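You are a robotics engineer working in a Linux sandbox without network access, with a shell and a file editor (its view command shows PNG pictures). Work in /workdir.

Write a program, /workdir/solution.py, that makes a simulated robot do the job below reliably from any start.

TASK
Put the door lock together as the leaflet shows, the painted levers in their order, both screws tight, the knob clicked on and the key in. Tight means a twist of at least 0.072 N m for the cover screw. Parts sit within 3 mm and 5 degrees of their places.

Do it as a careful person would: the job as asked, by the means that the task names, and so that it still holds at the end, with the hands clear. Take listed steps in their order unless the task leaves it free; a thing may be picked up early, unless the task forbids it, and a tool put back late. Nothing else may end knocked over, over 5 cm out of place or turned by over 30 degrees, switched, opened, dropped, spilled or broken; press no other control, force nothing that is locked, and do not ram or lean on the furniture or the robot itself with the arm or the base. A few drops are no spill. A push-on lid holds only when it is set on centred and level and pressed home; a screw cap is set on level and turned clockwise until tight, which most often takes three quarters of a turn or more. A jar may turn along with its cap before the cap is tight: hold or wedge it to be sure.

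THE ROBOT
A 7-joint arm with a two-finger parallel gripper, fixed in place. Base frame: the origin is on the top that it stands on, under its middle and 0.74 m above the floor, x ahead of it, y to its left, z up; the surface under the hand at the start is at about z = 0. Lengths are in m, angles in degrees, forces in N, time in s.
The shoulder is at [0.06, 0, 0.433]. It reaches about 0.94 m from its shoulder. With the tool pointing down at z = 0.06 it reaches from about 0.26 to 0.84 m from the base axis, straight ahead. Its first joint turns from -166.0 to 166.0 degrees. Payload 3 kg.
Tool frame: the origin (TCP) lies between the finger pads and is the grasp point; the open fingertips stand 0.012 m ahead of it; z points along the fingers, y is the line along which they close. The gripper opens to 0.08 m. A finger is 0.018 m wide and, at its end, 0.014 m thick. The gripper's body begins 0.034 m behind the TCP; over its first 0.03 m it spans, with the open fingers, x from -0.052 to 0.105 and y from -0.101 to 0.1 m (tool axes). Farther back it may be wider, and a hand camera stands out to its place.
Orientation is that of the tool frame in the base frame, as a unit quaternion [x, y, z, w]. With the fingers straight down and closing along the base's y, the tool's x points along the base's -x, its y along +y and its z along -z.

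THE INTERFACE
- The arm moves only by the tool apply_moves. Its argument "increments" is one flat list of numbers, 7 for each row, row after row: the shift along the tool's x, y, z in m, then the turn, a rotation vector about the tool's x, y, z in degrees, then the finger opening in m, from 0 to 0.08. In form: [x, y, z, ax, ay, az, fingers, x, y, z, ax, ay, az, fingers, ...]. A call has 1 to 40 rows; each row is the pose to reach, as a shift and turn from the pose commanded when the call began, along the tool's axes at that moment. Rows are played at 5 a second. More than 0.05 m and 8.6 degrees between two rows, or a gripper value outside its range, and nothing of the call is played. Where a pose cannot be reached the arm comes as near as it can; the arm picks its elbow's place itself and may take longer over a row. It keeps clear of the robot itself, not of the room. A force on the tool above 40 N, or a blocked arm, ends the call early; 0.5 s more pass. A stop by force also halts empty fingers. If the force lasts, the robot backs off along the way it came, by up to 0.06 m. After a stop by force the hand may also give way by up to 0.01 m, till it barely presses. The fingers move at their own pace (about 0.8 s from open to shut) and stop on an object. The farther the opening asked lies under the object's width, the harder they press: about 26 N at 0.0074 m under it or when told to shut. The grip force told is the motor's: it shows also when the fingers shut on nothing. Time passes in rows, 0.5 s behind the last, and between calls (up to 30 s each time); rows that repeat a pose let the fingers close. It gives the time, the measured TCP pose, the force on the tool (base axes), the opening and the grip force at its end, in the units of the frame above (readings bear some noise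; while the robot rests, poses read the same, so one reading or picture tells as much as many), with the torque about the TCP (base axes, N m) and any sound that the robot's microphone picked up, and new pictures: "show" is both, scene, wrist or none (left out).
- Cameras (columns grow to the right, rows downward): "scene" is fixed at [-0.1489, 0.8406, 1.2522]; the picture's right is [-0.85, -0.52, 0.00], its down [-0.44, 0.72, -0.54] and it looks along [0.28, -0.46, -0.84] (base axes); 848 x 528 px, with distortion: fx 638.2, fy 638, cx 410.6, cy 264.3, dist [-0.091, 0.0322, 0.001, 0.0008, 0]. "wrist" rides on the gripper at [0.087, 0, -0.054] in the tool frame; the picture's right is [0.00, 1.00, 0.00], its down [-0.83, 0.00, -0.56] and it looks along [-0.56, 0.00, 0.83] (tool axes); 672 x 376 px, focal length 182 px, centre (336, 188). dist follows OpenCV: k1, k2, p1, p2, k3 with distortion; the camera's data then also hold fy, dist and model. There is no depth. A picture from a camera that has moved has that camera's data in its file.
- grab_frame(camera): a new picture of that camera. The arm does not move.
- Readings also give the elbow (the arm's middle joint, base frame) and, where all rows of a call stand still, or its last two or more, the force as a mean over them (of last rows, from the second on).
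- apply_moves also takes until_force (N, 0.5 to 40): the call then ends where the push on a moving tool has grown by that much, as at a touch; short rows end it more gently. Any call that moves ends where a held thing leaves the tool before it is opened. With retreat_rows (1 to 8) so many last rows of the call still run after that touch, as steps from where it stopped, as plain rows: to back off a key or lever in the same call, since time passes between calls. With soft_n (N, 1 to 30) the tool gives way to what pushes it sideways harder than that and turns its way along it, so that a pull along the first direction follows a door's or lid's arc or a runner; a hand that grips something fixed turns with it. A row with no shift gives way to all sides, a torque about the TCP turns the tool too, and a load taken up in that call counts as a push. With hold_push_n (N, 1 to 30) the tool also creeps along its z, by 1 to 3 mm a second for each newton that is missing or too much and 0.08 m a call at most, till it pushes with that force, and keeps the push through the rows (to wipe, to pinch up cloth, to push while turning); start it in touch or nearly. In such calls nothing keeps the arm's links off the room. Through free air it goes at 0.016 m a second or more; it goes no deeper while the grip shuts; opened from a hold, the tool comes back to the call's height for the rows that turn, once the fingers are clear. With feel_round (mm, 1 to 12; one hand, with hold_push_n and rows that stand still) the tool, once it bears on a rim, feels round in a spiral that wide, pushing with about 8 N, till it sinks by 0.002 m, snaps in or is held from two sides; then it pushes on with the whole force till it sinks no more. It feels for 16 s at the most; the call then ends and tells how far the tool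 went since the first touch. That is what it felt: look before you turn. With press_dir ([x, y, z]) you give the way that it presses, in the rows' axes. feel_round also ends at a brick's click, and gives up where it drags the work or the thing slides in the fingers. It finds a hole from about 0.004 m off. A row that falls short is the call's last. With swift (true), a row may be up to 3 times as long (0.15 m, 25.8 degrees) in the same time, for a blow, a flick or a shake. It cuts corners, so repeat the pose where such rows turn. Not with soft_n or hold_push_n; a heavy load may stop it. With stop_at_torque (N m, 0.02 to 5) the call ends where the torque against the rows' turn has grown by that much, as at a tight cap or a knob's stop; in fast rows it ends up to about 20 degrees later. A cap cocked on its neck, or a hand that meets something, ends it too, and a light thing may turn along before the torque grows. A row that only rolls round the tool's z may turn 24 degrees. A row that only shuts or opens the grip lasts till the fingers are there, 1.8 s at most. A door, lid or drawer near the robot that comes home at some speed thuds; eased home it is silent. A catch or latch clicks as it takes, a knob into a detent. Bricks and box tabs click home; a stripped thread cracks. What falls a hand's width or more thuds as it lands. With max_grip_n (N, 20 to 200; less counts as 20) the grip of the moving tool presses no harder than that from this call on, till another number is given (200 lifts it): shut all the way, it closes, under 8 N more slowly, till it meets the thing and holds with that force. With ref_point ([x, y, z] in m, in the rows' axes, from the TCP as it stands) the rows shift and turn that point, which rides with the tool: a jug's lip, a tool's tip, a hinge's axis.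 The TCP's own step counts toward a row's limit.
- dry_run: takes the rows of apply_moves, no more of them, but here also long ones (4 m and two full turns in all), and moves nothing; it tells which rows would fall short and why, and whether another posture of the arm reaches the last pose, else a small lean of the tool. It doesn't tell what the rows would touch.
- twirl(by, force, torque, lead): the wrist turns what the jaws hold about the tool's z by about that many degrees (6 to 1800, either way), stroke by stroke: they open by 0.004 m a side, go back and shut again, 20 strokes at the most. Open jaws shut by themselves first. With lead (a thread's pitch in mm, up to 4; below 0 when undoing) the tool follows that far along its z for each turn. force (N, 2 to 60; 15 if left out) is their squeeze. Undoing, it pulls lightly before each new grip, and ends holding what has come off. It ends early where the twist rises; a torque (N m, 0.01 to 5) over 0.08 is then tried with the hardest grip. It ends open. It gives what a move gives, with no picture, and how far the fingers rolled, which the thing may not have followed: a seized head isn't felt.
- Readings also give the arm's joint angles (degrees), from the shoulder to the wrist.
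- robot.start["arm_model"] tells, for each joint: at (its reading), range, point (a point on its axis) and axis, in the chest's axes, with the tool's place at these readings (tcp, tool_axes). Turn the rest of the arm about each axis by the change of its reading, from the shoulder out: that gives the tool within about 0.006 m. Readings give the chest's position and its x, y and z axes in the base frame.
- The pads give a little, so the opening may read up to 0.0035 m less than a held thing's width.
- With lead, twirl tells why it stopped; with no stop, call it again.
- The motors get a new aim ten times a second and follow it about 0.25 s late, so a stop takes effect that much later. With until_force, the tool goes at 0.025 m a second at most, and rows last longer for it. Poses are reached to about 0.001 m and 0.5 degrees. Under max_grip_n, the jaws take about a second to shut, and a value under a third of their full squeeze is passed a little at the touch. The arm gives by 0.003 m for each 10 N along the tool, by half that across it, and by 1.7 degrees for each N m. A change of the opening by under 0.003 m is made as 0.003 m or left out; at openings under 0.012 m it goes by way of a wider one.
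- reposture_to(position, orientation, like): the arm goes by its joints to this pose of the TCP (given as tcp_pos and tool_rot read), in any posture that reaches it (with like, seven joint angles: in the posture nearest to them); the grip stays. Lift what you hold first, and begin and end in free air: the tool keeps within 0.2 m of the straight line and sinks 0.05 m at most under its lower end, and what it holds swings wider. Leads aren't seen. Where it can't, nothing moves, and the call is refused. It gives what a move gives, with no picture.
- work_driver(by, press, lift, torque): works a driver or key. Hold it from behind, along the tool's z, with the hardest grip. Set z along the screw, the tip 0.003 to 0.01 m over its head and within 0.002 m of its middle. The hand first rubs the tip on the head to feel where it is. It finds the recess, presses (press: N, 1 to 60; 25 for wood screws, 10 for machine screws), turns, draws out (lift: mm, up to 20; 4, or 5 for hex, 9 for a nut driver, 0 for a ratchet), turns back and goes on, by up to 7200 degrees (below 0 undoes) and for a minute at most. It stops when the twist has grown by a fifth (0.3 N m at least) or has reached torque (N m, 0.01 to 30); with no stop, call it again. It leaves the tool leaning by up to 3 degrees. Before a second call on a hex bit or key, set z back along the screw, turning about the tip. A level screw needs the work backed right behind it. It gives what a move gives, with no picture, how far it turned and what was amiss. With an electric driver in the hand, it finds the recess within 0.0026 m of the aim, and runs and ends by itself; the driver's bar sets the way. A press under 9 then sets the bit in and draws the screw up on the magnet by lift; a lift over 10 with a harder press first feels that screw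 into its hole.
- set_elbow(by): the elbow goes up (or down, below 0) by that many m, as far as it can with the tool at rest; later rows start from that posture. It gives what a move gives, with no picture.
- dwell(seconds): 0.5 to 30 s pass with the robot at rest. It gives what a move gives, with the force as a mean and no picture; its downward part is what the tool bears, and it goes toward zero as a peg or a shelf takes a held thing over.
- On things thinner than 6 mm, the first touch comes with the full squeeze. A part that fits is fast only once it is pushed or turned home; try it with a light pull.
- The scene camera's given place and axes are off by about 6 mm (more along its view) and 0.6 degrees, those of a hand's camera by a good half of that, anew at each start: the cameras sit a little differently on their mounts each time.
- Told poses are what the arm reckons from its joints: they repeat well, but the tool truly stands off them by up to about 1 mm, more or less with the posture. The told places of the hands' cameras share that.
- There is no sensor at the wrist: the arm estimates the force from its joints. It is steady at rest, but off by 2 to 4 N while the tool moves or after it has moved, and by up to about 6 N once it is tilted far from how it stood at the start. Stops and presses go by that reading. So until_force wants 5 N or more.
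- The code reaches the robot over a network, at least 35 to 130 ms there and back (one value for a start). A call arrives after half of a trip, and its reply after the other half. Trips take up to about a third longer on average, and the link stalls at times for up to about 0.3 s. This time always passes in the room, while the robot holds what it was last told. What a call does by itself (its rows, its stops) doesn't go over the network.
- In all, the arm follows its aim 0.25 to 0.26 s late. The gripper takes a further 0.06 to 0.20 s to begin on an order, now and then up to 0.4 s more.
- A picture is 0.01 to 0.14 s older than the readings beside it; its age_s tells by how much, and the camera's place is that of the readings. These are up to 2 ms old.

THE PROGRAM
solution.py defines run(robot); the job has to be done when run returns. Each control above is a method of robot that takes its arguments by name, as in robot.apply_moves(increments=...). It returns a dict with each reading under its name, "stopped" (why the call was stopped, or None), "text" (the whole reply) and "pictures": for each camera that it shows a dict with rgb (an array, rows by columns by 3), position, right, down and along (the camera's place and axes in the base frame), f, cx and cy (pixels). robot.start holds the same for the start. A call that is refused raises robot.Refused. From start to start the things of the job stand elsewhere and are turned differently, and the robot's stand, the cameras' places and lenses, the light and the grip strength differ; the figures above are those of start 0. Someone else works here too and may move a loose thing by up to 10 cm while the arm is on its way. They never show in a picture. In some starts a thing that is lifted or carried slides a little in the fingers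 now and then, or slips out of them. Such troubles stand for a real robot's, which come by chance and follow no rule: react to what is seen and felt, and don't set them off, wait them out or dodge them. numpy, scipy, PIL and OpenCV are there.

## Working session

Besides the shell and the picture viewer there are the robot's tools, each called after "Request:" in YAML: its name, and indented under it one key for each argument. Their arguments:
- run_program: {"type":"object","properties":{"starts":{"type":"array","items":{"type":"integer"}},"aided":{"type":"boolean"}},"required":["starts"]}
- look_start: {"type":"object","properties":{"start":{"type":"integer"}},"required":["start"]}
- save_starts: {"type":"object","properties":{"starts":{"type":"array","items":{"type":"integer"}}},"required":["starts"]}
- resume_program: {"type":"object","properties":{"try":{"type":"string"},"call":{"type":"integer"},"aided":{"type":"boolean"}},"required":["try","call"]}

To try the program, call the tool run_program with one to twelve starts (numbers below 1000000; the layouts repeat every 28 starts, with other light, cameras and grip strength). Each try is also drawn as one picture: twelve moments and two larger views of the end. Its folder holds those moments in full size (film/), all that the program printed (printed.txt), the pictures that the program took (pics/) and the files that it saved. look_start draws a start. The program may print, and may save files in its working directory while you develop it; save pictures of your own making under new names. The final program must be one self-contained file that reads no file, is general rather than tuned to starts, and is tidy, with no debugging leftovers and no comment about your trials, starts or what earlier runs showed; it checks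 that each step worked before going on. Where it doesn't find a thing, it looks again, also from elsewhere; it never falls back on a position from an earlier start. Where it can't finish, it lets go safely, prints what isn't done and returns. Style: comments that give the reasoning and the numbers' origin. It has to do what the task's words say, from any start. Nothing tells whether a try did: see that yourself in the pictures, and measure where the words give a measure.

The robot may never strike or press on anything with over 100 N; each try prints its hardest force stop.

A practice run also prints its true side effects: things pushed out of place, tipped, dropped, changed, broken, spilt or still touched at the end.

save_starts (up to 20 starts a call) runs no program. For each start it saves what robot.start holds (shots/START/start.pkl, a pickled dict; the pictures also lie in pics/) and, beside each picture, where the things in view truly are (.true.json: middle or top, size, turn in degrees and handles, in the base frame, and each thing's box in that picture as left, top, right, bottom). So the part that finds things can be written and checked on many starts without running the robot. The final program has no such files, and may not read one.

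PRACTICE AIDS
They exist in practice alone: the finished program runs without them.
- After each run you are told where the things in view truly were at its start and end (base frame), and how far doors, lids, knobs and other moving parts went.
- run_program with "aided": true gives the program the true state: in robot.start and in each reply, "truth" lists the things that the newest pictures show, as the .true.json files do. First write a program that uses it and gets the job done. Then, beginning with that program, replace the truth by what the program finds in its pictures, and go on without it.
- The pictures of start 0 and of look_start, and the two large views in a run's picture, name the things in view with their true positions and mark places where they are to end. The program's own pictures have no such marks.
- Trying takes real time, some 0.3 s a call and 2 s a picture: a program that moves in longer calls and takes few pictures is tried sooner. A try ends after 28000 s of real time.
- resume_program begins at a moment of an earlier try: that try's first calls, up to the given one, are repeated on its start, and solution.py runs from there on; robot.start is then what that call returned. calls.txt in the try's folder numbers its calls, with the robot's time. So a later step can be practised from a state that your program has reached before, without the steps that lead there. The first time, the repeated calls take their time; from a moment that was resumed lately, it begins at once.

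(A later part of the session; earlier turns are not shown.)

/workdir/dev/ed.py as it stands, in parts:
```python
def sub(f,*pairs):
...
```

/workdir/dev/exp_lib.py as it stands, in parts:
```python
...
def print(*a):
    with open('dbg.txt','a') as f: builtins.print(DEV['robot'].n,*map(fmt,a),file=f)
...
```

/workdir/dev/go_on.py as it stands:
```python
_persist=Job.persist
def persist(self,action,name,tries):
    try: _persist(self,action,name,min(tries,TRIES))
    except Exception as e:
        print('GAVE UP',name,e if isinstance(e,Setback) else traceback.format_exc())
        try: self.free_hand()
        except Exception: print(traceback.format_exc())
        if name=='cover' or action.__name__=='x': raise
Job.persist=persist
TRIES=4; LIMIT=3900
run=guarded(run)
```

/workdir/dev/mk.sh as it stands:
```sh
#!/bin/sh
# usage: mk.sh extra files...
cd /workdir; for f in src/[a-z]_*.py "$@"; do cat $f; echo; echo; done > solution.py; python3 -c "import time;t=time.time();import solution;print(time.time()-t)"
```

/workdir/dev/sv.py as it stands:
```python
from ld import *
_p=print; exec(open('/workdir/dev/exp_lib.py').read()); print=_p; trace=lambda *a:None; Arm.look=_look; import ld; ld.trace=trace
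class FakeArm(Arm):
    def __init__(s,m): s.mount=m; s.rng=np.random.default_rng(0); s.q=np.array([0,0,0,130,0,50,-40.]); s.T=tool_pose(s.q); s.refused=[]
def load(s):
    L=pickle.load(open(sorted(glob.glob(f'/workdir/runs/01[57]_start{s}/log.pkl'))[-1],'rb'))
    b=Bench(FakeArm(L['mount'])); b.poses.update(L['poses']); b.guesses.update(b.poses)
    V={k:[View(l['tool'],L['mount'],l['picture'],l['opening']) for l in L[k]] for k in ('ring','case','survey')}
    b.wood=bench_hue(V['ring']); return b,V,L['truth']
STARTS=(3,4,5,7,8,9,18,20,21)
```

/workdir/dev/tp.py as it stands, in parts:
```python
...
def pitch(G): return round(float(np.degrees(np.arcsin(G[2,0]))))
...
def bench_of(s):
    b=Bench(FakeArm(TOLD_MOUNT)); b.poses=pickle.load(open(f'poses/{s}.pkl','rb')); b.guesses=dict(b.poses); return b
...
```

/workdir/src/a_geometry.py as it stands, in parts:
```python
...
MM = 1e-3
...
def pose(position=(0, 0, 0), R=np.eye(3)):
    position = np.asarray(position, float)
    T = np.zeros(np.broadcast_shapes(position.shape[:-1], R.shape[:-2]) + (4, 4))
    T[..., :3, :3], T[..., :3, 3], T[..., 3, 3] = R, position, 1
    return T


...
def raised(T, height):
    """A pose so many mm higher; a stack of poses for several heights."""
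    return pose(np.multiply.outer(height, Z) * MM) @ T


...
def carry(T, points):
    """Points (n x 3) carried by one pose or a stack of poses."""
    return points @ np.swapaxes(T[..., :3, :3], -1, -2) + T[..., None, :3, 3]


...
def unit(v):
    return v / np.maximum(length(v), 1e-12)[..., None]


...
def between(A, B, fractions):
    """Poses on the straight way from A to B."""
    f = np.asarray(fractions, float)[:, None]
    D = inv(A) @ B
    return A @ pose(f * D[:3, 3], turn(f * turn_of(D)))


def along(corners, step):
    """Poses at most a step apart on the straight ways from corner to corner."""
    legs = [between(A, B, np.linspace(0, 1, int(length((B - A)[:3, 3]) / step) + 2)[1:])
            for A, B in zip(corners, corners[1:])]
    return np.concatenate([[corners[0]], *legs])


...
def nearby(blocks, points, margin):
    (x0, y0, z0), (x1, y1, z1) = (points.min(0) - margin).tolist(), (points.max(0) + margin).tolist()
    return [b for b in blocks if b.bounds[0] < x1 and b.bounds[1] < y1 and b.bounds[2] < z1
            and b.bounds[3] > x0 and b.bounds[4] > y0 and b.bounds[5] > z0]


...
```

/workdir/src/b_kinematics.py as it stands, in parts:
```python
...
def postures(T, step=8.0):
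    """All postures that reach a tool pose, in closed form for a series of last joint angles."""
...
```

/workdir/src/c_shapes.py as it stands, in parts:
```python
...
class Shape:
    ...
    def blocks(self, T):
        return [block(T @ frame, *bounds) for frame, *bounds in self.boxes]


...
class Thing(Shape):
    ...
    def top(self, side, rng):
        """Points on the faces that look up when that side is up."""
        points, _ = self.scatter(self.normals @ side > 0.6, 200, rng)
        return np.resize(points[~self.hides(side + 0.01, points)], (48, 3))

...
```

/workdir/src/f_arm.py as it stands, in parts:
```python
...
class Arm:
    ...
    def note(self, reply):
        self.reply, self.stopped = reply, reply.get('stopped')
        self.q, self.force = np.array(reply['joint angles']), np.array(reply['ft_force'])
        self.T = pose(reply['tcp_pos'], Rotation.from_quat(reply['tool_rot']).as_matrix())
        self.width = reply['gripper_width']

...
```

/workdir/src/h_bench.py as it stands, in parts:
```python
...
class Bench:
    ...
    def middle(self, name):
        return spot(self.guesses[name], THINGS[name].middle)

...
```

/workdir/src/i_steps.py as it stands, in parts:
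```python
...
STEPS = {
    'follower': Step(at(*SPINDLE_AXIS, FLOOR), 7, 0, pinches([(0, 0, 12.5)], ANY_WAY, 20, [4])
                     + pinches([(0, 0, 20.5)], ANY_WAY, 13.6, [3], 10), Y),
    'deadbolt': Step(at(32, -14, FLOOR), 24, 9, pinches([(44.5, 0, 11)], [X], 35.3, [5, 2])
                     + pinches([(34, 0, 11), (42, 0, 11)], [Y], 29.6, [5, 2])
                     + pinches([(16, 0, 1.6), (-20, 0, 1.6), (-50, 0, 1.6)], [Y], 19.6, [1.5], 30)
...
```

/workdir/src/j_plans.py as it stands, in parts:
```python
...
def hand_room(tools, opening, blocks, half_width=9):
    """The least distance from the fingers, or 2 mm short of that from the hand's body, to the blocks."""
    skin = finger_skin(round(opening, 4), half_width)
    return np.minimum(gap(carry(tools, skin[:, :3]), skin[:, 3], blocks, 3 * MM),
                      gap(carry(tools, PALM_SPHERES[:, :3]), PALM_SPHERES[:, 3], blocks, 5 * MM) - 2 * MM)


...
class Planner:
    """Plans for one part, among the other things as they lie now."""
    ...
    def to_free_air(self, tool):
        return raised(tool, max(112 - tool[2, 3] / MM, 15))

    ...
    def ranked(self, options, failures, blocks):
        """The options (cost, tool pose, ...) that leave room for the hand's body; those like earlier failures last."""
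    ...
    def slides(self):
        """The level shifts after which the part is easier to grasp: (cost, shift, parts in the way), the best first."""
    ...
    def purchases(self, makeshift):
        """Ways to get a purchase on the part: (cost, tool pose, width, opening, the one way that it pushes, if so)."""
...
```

```bash
cd /workdir; cat src/f_*.py; cat dev/why.py; cat dev/d.sh; cat dev/ed.py
```

```text
# ----------------------------------------------------------------------------
# Moving the arm
# ----------------------------------------------------------------------------

class Setback(Exception):
    """A step did not work out; the text says how."""


class NoWay(Setback):
    """The arm cannot get somewhere; nothing was touched."""


class NotFound(Setback):
    """A thing is nowhere to be seen."""


class Arm:
    def __init__(self, robot):
        self.robot, self.rng, self.mount = robot, np.random.default_rng(0), TOLD_MOUNT
        self.note(robot.start)
        self.aim, self.opening = self.T, min(self.width, 0.08)
        self.load, self.refused, self.gaps = np.zeros((0, 4)), [], []

    def note(self, reply):
        self.reply, self.stopped = reply, reply.get('stopped')
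        self.q, self.force = np.array(reply['joint angles']), np.array(reply['ft_force'])
        self.T = pose(reply['tcp_pos'], Rotation.from_quat(reply['tool_rot']).as_matrix())
        self.width = reply['gripper_width']

    def heard(self):
        return ' '.join(line for line in self.reply['text'].splitlines() if 'heard' in line)

    def outline(self):
        """The hand and what it carries, as spheres."""
        return np.concatenate([hand_spheres(max(self.width, self.opening)), self.load])

    def play(self, poses, opening=None, **options):
        """One row for each pose. Rows count from the pose last commanded, so that is kept track of."""
        self.opening = self.opening if opening is None else float(np.clip(opening, 0, 0.08))
        steps = inv(self.aim) @ np.array(poses)
        rows = np.c_[steps[:, :3, 3], turn_of(steps), np.full(len(steps), self.opening)]
        self.note(self.robot.apply_moves(increments=rows.ravel().tolist(), **options))
        self.aim = self.T if self.stopped else poses[-1]

    def line(self, goal, step=0.03, still=0, **options):
        way = inv(self.aim) @ goal
        count = int(max(length(way[:3, 3]) / step, length(turn_of(way)) / 7)) + 1
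        poses = list(between(self.aim, goal, np.arange(1, count + 1) / count)) + [goal] * still
        for start in range(0, len(poses), 40):
            self.play(poses[start:start + 40], **options)
            if self.stopped:
                break

    def move(self, goal, step=0.03, **options):
        """A straight move on which nothing should be met."""
        self.line(goal, step, **options)
        if self.stopped or length((self.T - goal)[:3, 3]) > 6 * MM:
            self.aim = self.T
            raise Setback(f'the hand did not arrive ({self.stopped})')

    def feel(self, goal, force=6, step=1.5 * MM):
        """A slow move that ends at a touch; tells whether there was one."""
        self.line(goal, step, until_force=force)
        return bool(self.stopped)

    def set_fingers(self, opening, **options):
        self.play([self.aim] * 3, opening, **options)

    def twirl(self, **options):
        """Turn what is between the fingers; gives how far they rolled."""
        self.note(self.robot.twirl(force=25, **options))
        self.aim = self.T
        return self.reply.get('fingers rolled', 0)

    def can_follow(self, poses):
        """Whether the controller, which keeps its own distance from the robot's body, would go that way."""
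        steps = inv(self.aim) @ np.array(poses)
        rows = np.c_[steps[:, :3, 3], turn_of(steps), np.full(len(steps), self.opening)]
        return 'row' not in str(self.robot.dry_run(increments=rows.ravel().tolist()).get('would fall short'))

    def strain(self, q):
        """What speaks against postures: a leaning elbow, a joint near its end, a folded arm, an earlier refusal."""
        refused = sum(np.abs(q - other)[..., :6].max(-1) < 20 for other in self.refused)
        folded = np.maximum(q[..., 3] - 155, 0) * (1 + np.maximum(np.abs(q[..., 4]) - 40, 0) / 10)
        return np.abs(q[..., 2]) + 10 * np.maximum(25 - slack(q), 0) + 3 * folded + 300 * refused

    def posture_for(self, path, blocks):
        """The best posture at the end of a path from which the arm can follow it back, and its strain; or None."""
        q = postures(path[0])
        q = q[slack(q) > 2]
        if not len(q):
            return None
        q = q[np.argsort(self.strain(q) + 0.3 * np.abs(q - self.q).sum(1))[:24]]
        q = np.concatenate([[q], *([follow(q, path[1:])] if len(path) > 1 else [])])
        room = clearance(q, PALM_SPHERES[:0], blocks).min(0)
        strain = self.strain(q).max(0) + 5 * np.maximum(30 - room / MM, 0)
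        good = (room > 6 * MM) & (slack(q).min(0) > 2) & (clearance(q, PALM_SPHERES, []).min(0) > 2 * MM)
        best = np.where(good, strain + 0.3 * np.abs(q[-1] - self.q).sum(1), np.inf).argmin()
        return (q[-1, best], strain[best]) if good[best] else None

    def travel(self, goal, blocks):
        """Go to a posture by the joints, 25 mm clear of everything."""
        route = plan_route(self.q, goal, self.outline(), blocks, 25 * MM, self.rng)
        if route is None:
            self.refused.append(goal)
            raise NoWay('there is no free way for the arm')
        for a, b in zip(route, route[1:]):
            count = int(np.abs((b - a) * [1, 1, 1, 1, 1, 1, 0.3]).max() / 60) + 1
            for q in np.linspace(a, b, count + 1)[1:]:
                if not self.reposture(q):
                    self.refused.append(goal)
                    raise NoWay('the arm refused a move')

    def reposture(self, q, halvings=2):
        """One leg of a route. If the controller refuses it, it is halved; a short rest is done as a straight move."""
        T = tool_pose(q)
        try:
            self.note(self.robot.reposture_to(position=T[:3, 3].tolist(), like=q.tolist(),
                                              orientation=Rotation.from_matrix(T[:3, :3]).as_quat().tolist()))
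        except self.robot.Refused:
            if np.abs(q - self.q)[:6].max() > 16:
                return halvings and self.reposture((self.q + q) / 2, halvings - 1) and self.reposture(q, halvings - 1)
            if not self.can_follow([T]):
                return False
            self.line(T)
        self.aim = self.T if self.stopped else T
        if self.stopped:
            raise Setback(f'the arm was stopped on its way ({self.stopped})')
        return True

    def look(self):
        self.play([self.aim], show='wrist')
        picture = self.reply['pictures']['wrist']
        # The camera's told place is steadier than the tool's; the mean gap between the two is that of its mount.
        steady = camera_pose(picture) @ inv(TOLD_MOUNT)
        way = inv(steady) @ self.T
        self.gaps.append(np.r_[way[:3, 3] / MM, turn_of(way)])
        # Counting the next rows from the measured pose takes out what the arm lags behind its aim.
        self.aim = self.T = steady @ nudge(np.mean(self.gaps, 0))
        return View(self.T, self.mount, picture, self.width)
from tp import *
from collections import Counter
import linecache
def why(f):
    C=Counter()
    def prof(fr,ev,arg):
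        if ev=='return' and fr.f_code.co_name in('plan','posture_for','ranked'):
            n=fr.f_code.co_qualname.replace('Planner.','').replace('.<locals>','')
            C[(n,fr.f_lineno,len(arg) if n=='ranked' else bool(arg))]+=1
    sys.setprofile(prof); f(); sys.setprofile(None); return ' '.join(f'{k[0]}:{k[1]}:{k[2]}x{v}' for k,v in C.items())
ims=[]
for a in sys.argv[1:]:
    s,n=a.split(':'); b=bench_of(s); n=[k for k in STEPS if k.startswith(n)][0]
    for m in STEPS:
        if m==n: break
        b.note(m,b.poses['case']@STEPS[m].seat); b.fitted.append(m)
    P=Planner(b,n); G=list(grabs(P.thing,P.T,b.rng)); print(len(G),a,fmt(six(P.T)),'foot',fmt(P.thing.foot(P.T)*1000),'slides',len(P.slides()))
    print('  take',why(lambda:P.taking(list(grasps(n,P.T))+G,P.free_places(P.stances()),[],True))); print('  slide',why(lambda:P.sliding(G,[])))
    ims.append(top(b.poses,c=P.middle,span=380,size=300,title=a))
while len(ims)%5: ims.append(ims[0]*0)
cv2.imwrite('/workdir/v/a.png',np.vstack([np.hstack(ims[i:i+5]) for i in range(0,len(ims),5)])[...,::-1])
#!/bin/sh
# d.sh run start from to [width]
awk -v a=$3 -v b=$4 '$1+0>=a && $1+0<=b' ../runs/$1_start$2/dbg.txt | grep -vE "^[0-9]+ (${X:-sight})" | sed -E 's/stopped in row [0-9]+: //; s/(first|second) screw/\1/; s/ lever//g' | cut -c1-${5:-135}
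def sub(f,*pairs):
    f='/workdir/src/'+[g for g in __import__('os').listdir('/workdir/src') if g.startswith(f+'_')][0]; s=open(f).read()
    for a,b in zip(pairs[::2],pairs[1::2]):
        if isinstance(a,tuple):
            assert s.count(a[0])==1,(s.count(a[0]),a); i=s.index(a[0]); j=s.index(a[1],i) if a[1] else len(s); s=s[:i]+b+s[j:]
        else:
            assert s.count(a)==1,(s.count(a),a); s=s.replace(a,b)
    open(f,'w').write(s)
```

```bash
cd /workdir/dev; cat t18.py; cat tp.py; grep -n "STAND" -A6 ../src/h_bench.py | head -40; grep -n "^STAND" -B4 -A6 ../src/*.py
```

```text
from tp import *
b=bench_of(18); n='blue lever'; P=Planner(b,n)
for c,tool,w,o,way in P.purchases([]):
    if way is not None and way[1]>.9 and tool[1,2]<-.4:
        r=[round(float(gap(carry(tool,s[None,:3]),s[3],P.fixed,.03))/MM) for s in PALM_SPHERES]
        print(round(c),pitch(tool),fmt(tool[:3,3]/MM),min(r),fmt(PALM_SPHERES[np.argmin(r)]/MM),fmt(spot(tool,PALM_SPHERES[np.argmin(r),:3])/MM),fmt(hand_room(tool,o,P.fixed)/MM))
from sv import *
def pitch(G): return round(float(np.degrees(np.arcsin(G[2,0]))))
def fall(S,T):
    R=T[:3,:3]; D=turn(np.r_[[[0,0,0]],rot(2,np.arange(0,360,10))@X*1.0])
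    for _ in range(300):
        k=(S.poise(D@R)-1e-7*(np.arange(37)==0)).argmin()
        if k==0: break
        R=D[k]@R
    U=S.levelled(S.upright_twin(pose(spot(T,S.centre),R)@pose(-S.centre))); return raised(U,-S.foot(U)/MM)
def advance(b,n,chain,o,res=()):
    P=Planner(b,n,res); st=STEPS[n]
    top=[x for x in P.lying_on() if x not in chain]
    if top: o.append(f'[{top[0][:6]} on {n[:6]}]'); return advance(b,top[0],chain+[n],o,res)
    p,pl=P.next_move([],bool(chain))
    if not p: o.append(f'NONE {n}'); return None
    if p.in_the_way:
        x=[x for x in p.in_the_way if x not in chain]
        if not x: o.append(f'CYCLE {n}'); return None
        o.append(f'[{x[0][:6]} by {n[:6]}]'); return advance(b,x[0],chain+[n],o,[*res,*P.ground(p)])
    if pl is None:
        o.append(f'slide {n[:6]} {p.shift[:2]*1000//1} p{pitch(p.path[0])} o{p.opening*1000:.0f}'); b.note(n,pose(p.shift)@P.T); return False
    g=inv(P.T)@p.path[0]; S=P.setting(g,p.width,pl); seat=S.place.in_lock; T=S.place.T; b.note(n,T if seat else fall(THINGS[n],T))
    if VERB or not seat or p.cost>40: o.append(f"{'' if seat else 'park '}{n[:6]} c{p.cost:.0f} w{p.width*1000:.0f}+{(p.opening-p.width)*1000:.0f} p{pitch(p.path[0])}/{pitch(T@g)}"+(f' d{S.drop}' if S.drop else '')+(f' t{tilt_of(T):.0f}>{tilt_of(b.poses[n]):.0f}' if tilt_of(T)>1 else '') if VERB or p.cost>30 else 'park')
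    return seat
VERB=len(sys.argv)==2
def bench_of(s):
    b=Bench(FakeArm(TOLD_MOUNT)); b.poses=pickle.load(open(f'poses/{s}.pkl','rb')); b.guesses=dict(b.poses); return b
if __name__=='__main__':
  for s in map(int,sys.argv[1:]):
    b=bench_of(s); t=time.time(); o=[]
    for n in STEPS:
        if n not in b.poses: continue
        for k in range(8):
            r=advance(b,n,[],o)
            if r is not False: break
        b.note(n,b.poses['case']@STEPS[n].seat); b.fitted.append(n)
        if VERB: print('%.1f'%(time.time()-t),'; '.join(o),flush=True); o=[]
    print(s,'%.0fs'%(time.time()-t),'; '.join(o).replace(']; ',']'),flush=True)
54:        tools = tools[gap(carry(tools, hand[:, :3]), hand[:, 3], blocks + STAND) > 28 * MM]
55-        cameras = tools @ self.arm.mount
56-        x, y, z = np.moveaxis(carry(inv(cameras), points), -1, 0)
57-        rays = unit(cameras[:, None, :3, 3] - points).astype(np.float32)
58-        # The picture spans 1.85 by 1.03 focal lengths each way, and the fingers begin 0.29 below its middle.
59-        framed = (np.abs(x) < 1.6 * z) & (y > -0.93 * z) & (y < 0.27 * z) & (rays[..., 2] > 0.55)
60-        slanting = np.clip(2.7 - 2 * rays[..., 2], 0, 1)
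--
65:        arm, screens = self.arm, self.blocks(*left_out) + STAND
66-        blocks = self.air_blocks()
67-        tools, rays, worth = self.vantages(points, distance, blocks)
68-        wanted, checked, views, enough = np.full(len(points), float(times)), np.zeros(len(tools), bool), [], 0.3
69-        for _ in range(min(2 * len(tools), 900)):
70-            way = inv(arm.T) @ tools
71-            gain = worth @ np.sqrt(wanted / times)
../src/b_kinematics.py-14-
../src/b_kinematics.py-15-# The robot's own stand, measured from pictures: its plate (which overhangs the bench),
../src/b_kinematics.py-16-# the foot under it, the base's back and front, the first joint's column, and the mast behind.
../src/b_kinematics.py-17-PLATE = (-175, 148, -131, 217, 68, 102)
../src/b_kinematics.py:18:STAND = [block(np.eye(4), *corners) for corners in (
../src/b_kinematics.py-19-    (PLATE[::2], PLATE[1::2]), ((-113, -113, 0), (113, 113, 70), True),
../src/b_kinematics.py-20-    ((-100, -98, 100), (95, 98, 240)), ((-20, -80, 100), (140, 80, 240), True), ((-5, -65, 240), (125, 65, 500)),
../src/b_kinematics.py-21-    ((-200, -131, 100), (-90, 217, 1500)))]
../src/b_kinematics.py-22-
../src/b_kinematics.py-23-
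../src/b_kinematics.py-24-def links(q):
```

```bash
cd /workdir/dev; ./mk.sh; cat > t18.py <<'E'
from tp import *
b=bench_of(18); n='blue lever'
for m in STEPS:
    if m==n: break
    b.note(m,b.poses['case']@STEPS[m].seat); b.fitted.append(m)
P=Planner(b,n); S=P.slides(); print(fmt(six(P.T)),fmt(P.middle/MM),len(S))
from collections import Counter
print(sorted(Counter((int(np.degrees(np.arctan2(s[1][1],s[1][0]))//10*10)) for s in S).items()))
fixed=nearby(P.fixed,P.middle[None],.5)
for c,tool,w,o,way in P.ranked(P.purchases([]),[],fixed):
    su=[s for s in S if way is None or unit(s[1])@way>.985]
    r=[]
    for s in su[:3]:
        wh=along([pose(s[1])@tool,tool],15*MM); r.append((fmt(s[1]/MM),fmt(hand_room(wh,o,fixed).min()/MM)))
    print(round(c),pitch(tool),fmt(tool[:3,3]/MM),fmt(w/MM),fmt(o/MM),None if way is None else fmt(way),fmt(hand_room(tool,o,fixed)/MM),len(postures(tool)),len(su),r[:2])
cv2.imwrite('/workdir/v/a.png',top(b.poses,c=P.middle,span=600,size=600,title='18')[...,::-1])
E
timeout -s INT 300 python3 t18.py
```

```text
1.3281073570251465
[-18.8 236.7 14.7 1.4 -0.2 -7.2] [21.6 229.9 15.9] 859
[(-20, 39), (-10, 34), (0, 28), (10, 27), (20, 32), (30, 48), (40, 73), (50, 71), (60, 81), (70, 85), (80, 67), (90, 92), (100, 85), (110, 60), (120, 23), (130, 11), (140, 3)]
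21 38 [25.8 254.5 27.3] 0.0 14.0 [-0.1 -1 0] 3.0 21 0 []
22 45 [25.8 254.3 27.2] 0.0 14.0 [-0.1 -1 0] 3.0 20 0 []
23 -25 [26.2 257.1 27] 0.0 14.0 [-0.1 -1 0] 3.0 19 0 []
23 52 [25.8 254.1 26.8] 0.0 14.0 [-0.1 -1 0] 3.0 21 0 []
25 38 [11 256.4 27.3] 0.0 22.0 [-0.1 -1 0] -2.07 20 0 []
25 -25 [11.3 259 27] 0.0 22.0 [-0.1 -1 0] -2.16 21 0 []
25 38 [40.7 252.6 27.3] 0.0 22.0 [-0.1 -1 0] -1.96 20 0 []
26 30 [26.1 256.4 27.2] 0.0 14.0 [-0.1 -1 0] 3.0 19 0 []
26 45 [40.7 252.5 27.2] 0.0 22.0 [-0.1 -1 0] -1.95 21 0 []
26 45 [10.9 256.2 27.2] 0.0 22.0 [-0.1 -1 0] -2.06 20 0 []
29 -25 [41 255.2 27] 0.0 22.0 [-0.1 -1 0] -2.05 20 0 []
30 30 [41 254.5 27.2] 0.0 22.0 [-0.1 -1 0] -2.01 18 0 []
30 30 [11.2 258.3 27.2] 0.0 22.0 [-0.1 -1 0] -2.12 20 0 []
33 -24 [-14.9 264.3 38.7] 0.0 70.0 [-0.1 -1 0] 3.0 26 0 []
33 -15 [11.5 260.5 26.3] 0.0 22.0 [-0.1 -1 0] -2.28 38 0 []
34 29 [67.3 251.2 38.9] 0.0 70.0 [-0.1 -1 0] 3.0 20 0 []
34 29 [-15.1 261.6 38.9] 0.0 70.0 [-0.1 -1 0] 3.0 22 0 []
35 36 [67 249.3 39] 0.0 70.0 [-0.1 -1 0] 3.0 20 0 []
35 36 [-15.4 259.7 39] 0.0 70.0 [-0.1 -1 0] 3.0 21 0 []
36 43 [67.3 251.1 38.8] 0.0 70.0 [-0.1 -1 0] 3.0 21 0 []
36 43 [-15.2 261.5 38.8] 0.0 70.0 [-0.1 -1 0] 3.0 20 0 []
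37 50 [67.4 250.9 38.5] 0.0 70.0 [-0.1 -1 0] 3.0 22 0 []
37 50 [-15.3 261.3 38.5] 0.0 70.0 [-0.1 -1 0] 3.0 21 0 []
38 -24 [67.7 253.9 38.7] 0.0 70.0 [-0.1 -1 0] 3.0 19 0 []
41 -14 [-15.1 263.8 37.9] 0.0 70.0 [-0.1 -1 0] 3.0 46 0 []
42 50 [-21.2 214.3 38.5] 0.0 70.0 [0.1 1 0] 3.0 21 162 [('[10 110 0]', 3.0), ('[20 110 0]', 3.0)]
46 43 [-21.1 214.5 38.8] 0.0 70.0 [0.1 1 0] 2.45 21 162 [('[10 110 0]', 2.45), ('[20 110 0]', 2.45)]
```

View /workdir/v/a.png

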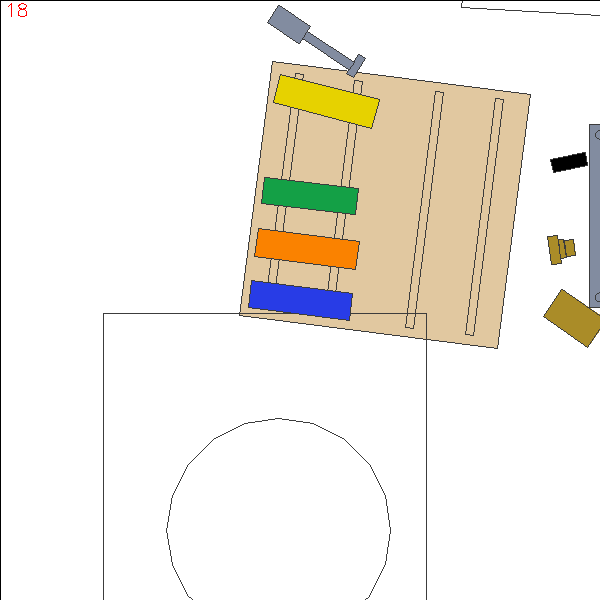

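```bash
cd /workdir/dev; cat > t18.py <<'E'
from tp import *
b=bench_of(18); n='blue lever'
for m in STEPS:
    if m==n: break
    b.note(m,b.poses['case']@STEPS[m].seat); b.fitted.append(m)
P=Planner(b,n); S=P.slides()
fixed=nearby(P.fixed,P.middle[None],.5); own=P.thing.blocks(raised(P.T,-3))
for c,tool,w,o,way in P.ranked(P.purchases([]),[],fixed):
    if way is None or way[1]<.9: continue
    height = np.ptp(carry(P.T, P.thing.corners)[:, 2]) / MM
    print(pitch(tool),fmt(tool[:3,:3].T*10),height)
    for up in (0,3,6,height+6):
      over=raised(tool,up)
      for outside in (raised(over, 40), over @ pose(-70 * MM * Z), pose(way*.04)@over):
        path=[tool,over,outside,P.to_free_air(outside)]
        print(up,fmt(hand_room(along(path,12*MM),o,fixed)/MM),fmt(hand_room(along(path,12*MM),o,own)/MM))
E
timeout -s INT 300 python3 t18.py
```

```text
50 [1.3 -6.4 7.6 -9.6 1.2 2.6 -2.6 -7.6 -5.9] 3.169869541941601
0 [3 3 -0.7 -6 -12 -12.7 -16.1 -17.9 -13.6] [3 3 3 3 3 3 3 3 3]
0 [3 3 3 3 3 3 3 3 3 3 3] [3 3 3 3 3 3 3 3 3 3 3]
0 [3 3 3 3 3 3 3 3 3 3 3 3 3] [3 3 -0.4 -1.5 -1.8 0.4 3 3 3 3 3 3 3]
3 [3 3 -2.6 -8.3 -12.7 -12.7 -17.3 -18.1 -13.6] [3 3 3 3 3 3 3 3 3]
3 [3 3 3 3 3 3 3 3 3 3 3] [3 3 3 3 3 3 3 3 3 3 3]
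3 [3 3 3 3 3 3 3 3 3 3 3 3] [3 3 1.8 1.5 1.2 1.7 3 3 3 3 3 3]
6 [3 2 -4.3 -9.6 -12.7 -13.2 -17.9 -18.1 -13.6] [3 3 3 3 3 3 3 3 3]
6 [3 2 1.7 3 3 3 3 3 3 3 3] [3 3 3 3 3 3 3 3 3 3 3]
6 [3 2 3 3 3 3 3 3 3 3 3 3] [3 3 3 3 3 3 3 3 3 3 3 3]
9.169869541941601 [3 0.2 -5.9 -11.6 -12.7 -15.5 -18.1 -17 -13.6] [3 3 3 3 3 3 3 3 3]
9.169869541941601 [3 0.2 0.1 3 3 3 3 3 3 3] [3 3 3 3 3 3 3 3 3 3]
9.169869541941601 [3 0.2 3 3 3 3 3 3 3 3 3 3] [3 3 3 3 3 3 3 3 3 3 3 3]
43 [0.9 -7.2 6.8 -9.6 1.2 2.6 -2.7 -6.8 -6.8] 3.169869541941601
0 [2.5 2.5 -1.7 -6.2 -11.2 -12.3 -16.1 -18.1 -13.4] [3 3 3 3 3 3 3 3 3]
0 [2.5 2.5 3 3 3 3 3 3 3 3 3] [3 3 3 3 3 3 3 3 3 3 3]
0 [2.5 2.5 3 3 3 3 3 3 3 3 3 3 3] [3 3 -1.3 -1.5 -1.8 0.8 3 3 3 3 3 3 3]
3 [2.5 1.2 -3 -8 -12.3 -12.3 -16.7 -17.9 -13.4] [3 3 3 3 3 3 3 3 3]
3 [2.5 1.2 3 3 3 3 3 3 3 3] [3 3 3 3 3 3 3 3 3 3]
3 [2.5 1.2 3 3 3 3 3 3 3 3 3 3] [3 3 1.7 1.5 1.2 3 3 3 3 3 3 3]
6 [2.5 0 -3.9 -9 -12.3 -13.4 -18.1 -17.6 -13.4] [3 3 3 3 3 3 3 3 3]
6 [2.5 0 1.2 3 3 3 3 3 3 3] [3 3 3 3 3 3 3 3 3 3]
6 [2.5 0 3 3 3 3 3 3 3 3 3 3] [3 3 3 3 3 3 3 3 3 3 3 3]
9.169869541941601 [2.5 -1.4 -5.9 -10.8 -12.3 -15.1 -18.1 -13.4] [3 3 3 3 3 3 3 3]
9.169869541941601 [2.5 -1.4 -0.7 3 3 3 3 3 3 3] [3 3 3 3 3 3 3 3 3 3]
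9.169869541941601 [2.5 -1.4 3 3 3 3 3 3 3 3 3 3] [3 3 3 3 3 3 3 3 3 3 3 3]
```

```bash
cd /workdir/dev; cat > e1.py <<'E'
from ed import sub
sub('j',("            for outside in (raised(over, 40), over @ pose(-70 * MM * Z)):","            suitable = "),
"""            low, back = between(tool, over, [0.3])[0], pose(-70 * MM * Z)
            paths = [[tool, corner, outside, self.to_free_air(outside)][bool(width):]
                     for corner, outside in ((over, raised(over, 40)), (over, over @ back), (low, low @ back))]
            room, path = max(((min(hand_room(along(path, 12 * MM), opening, fixed + own).min(), MM), path)
                              for path in paths), key=first)
            if room < 0:
                return None
""")
E
python3 e1.py; ./mk.sh; (timeout -s INT 500 python3 tp.py 18 7 8 &  timeout -s INT 500 python3 tp.py 9 14 23 24; wait)
```

```text
1.3972206115722656
9 22s [green  by blue l]park; [orange by blue l]slide orange [40.  0.] p-15 o14; [orange by blue l]park; slide blue l [100.   0.] p52 o14
18 26s [yellow by red le]park; [green  by blue l]park; [orange by blue l]slide orange [10. 60.] p45 o14; slide blue l [ 0. 60.] p50 o70; [orange by blue l]park; slide blue l [10. 50.] p36 o70; [second on cover]park
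14 19s [orange by blue l]slide orange [ 40. -40.] p30 o38; slide blue l [ 140. -160.] p26 o41
7 16s [orange by blue l]slide orange [-20.  20.] p-25 o38; [orange by blue l]park; slide blue l [-10.  80.] p60 o37
23 3s [latch  on red le]park; spring c43 w35+14 p-15/-15 d10.5
24 20s [green  by blue l]park; [orange by blue l]slide orange [30.  0.] p-15 o14; [orange by blue l]park; slide blue l [80.  0.] p52 o14
8 24s [green  by blue l]park; [orange by blue l]slide orange [30.  0.] p-15 o14; [orange by blue l]park; slide blue l [ 80. -10.] p52 o14; park latch  c38 w7+14 p-2/0; slide keep [-50.  80.] p7 o41
```

```bash
cd /workdir; sed -i 's/LIMIT=3900/LIMIT=4700/' dev/go_on.py; dev/mk.sh dev/exp_lib.py dev/go_on.py
```

```text
1.478947401046753
```

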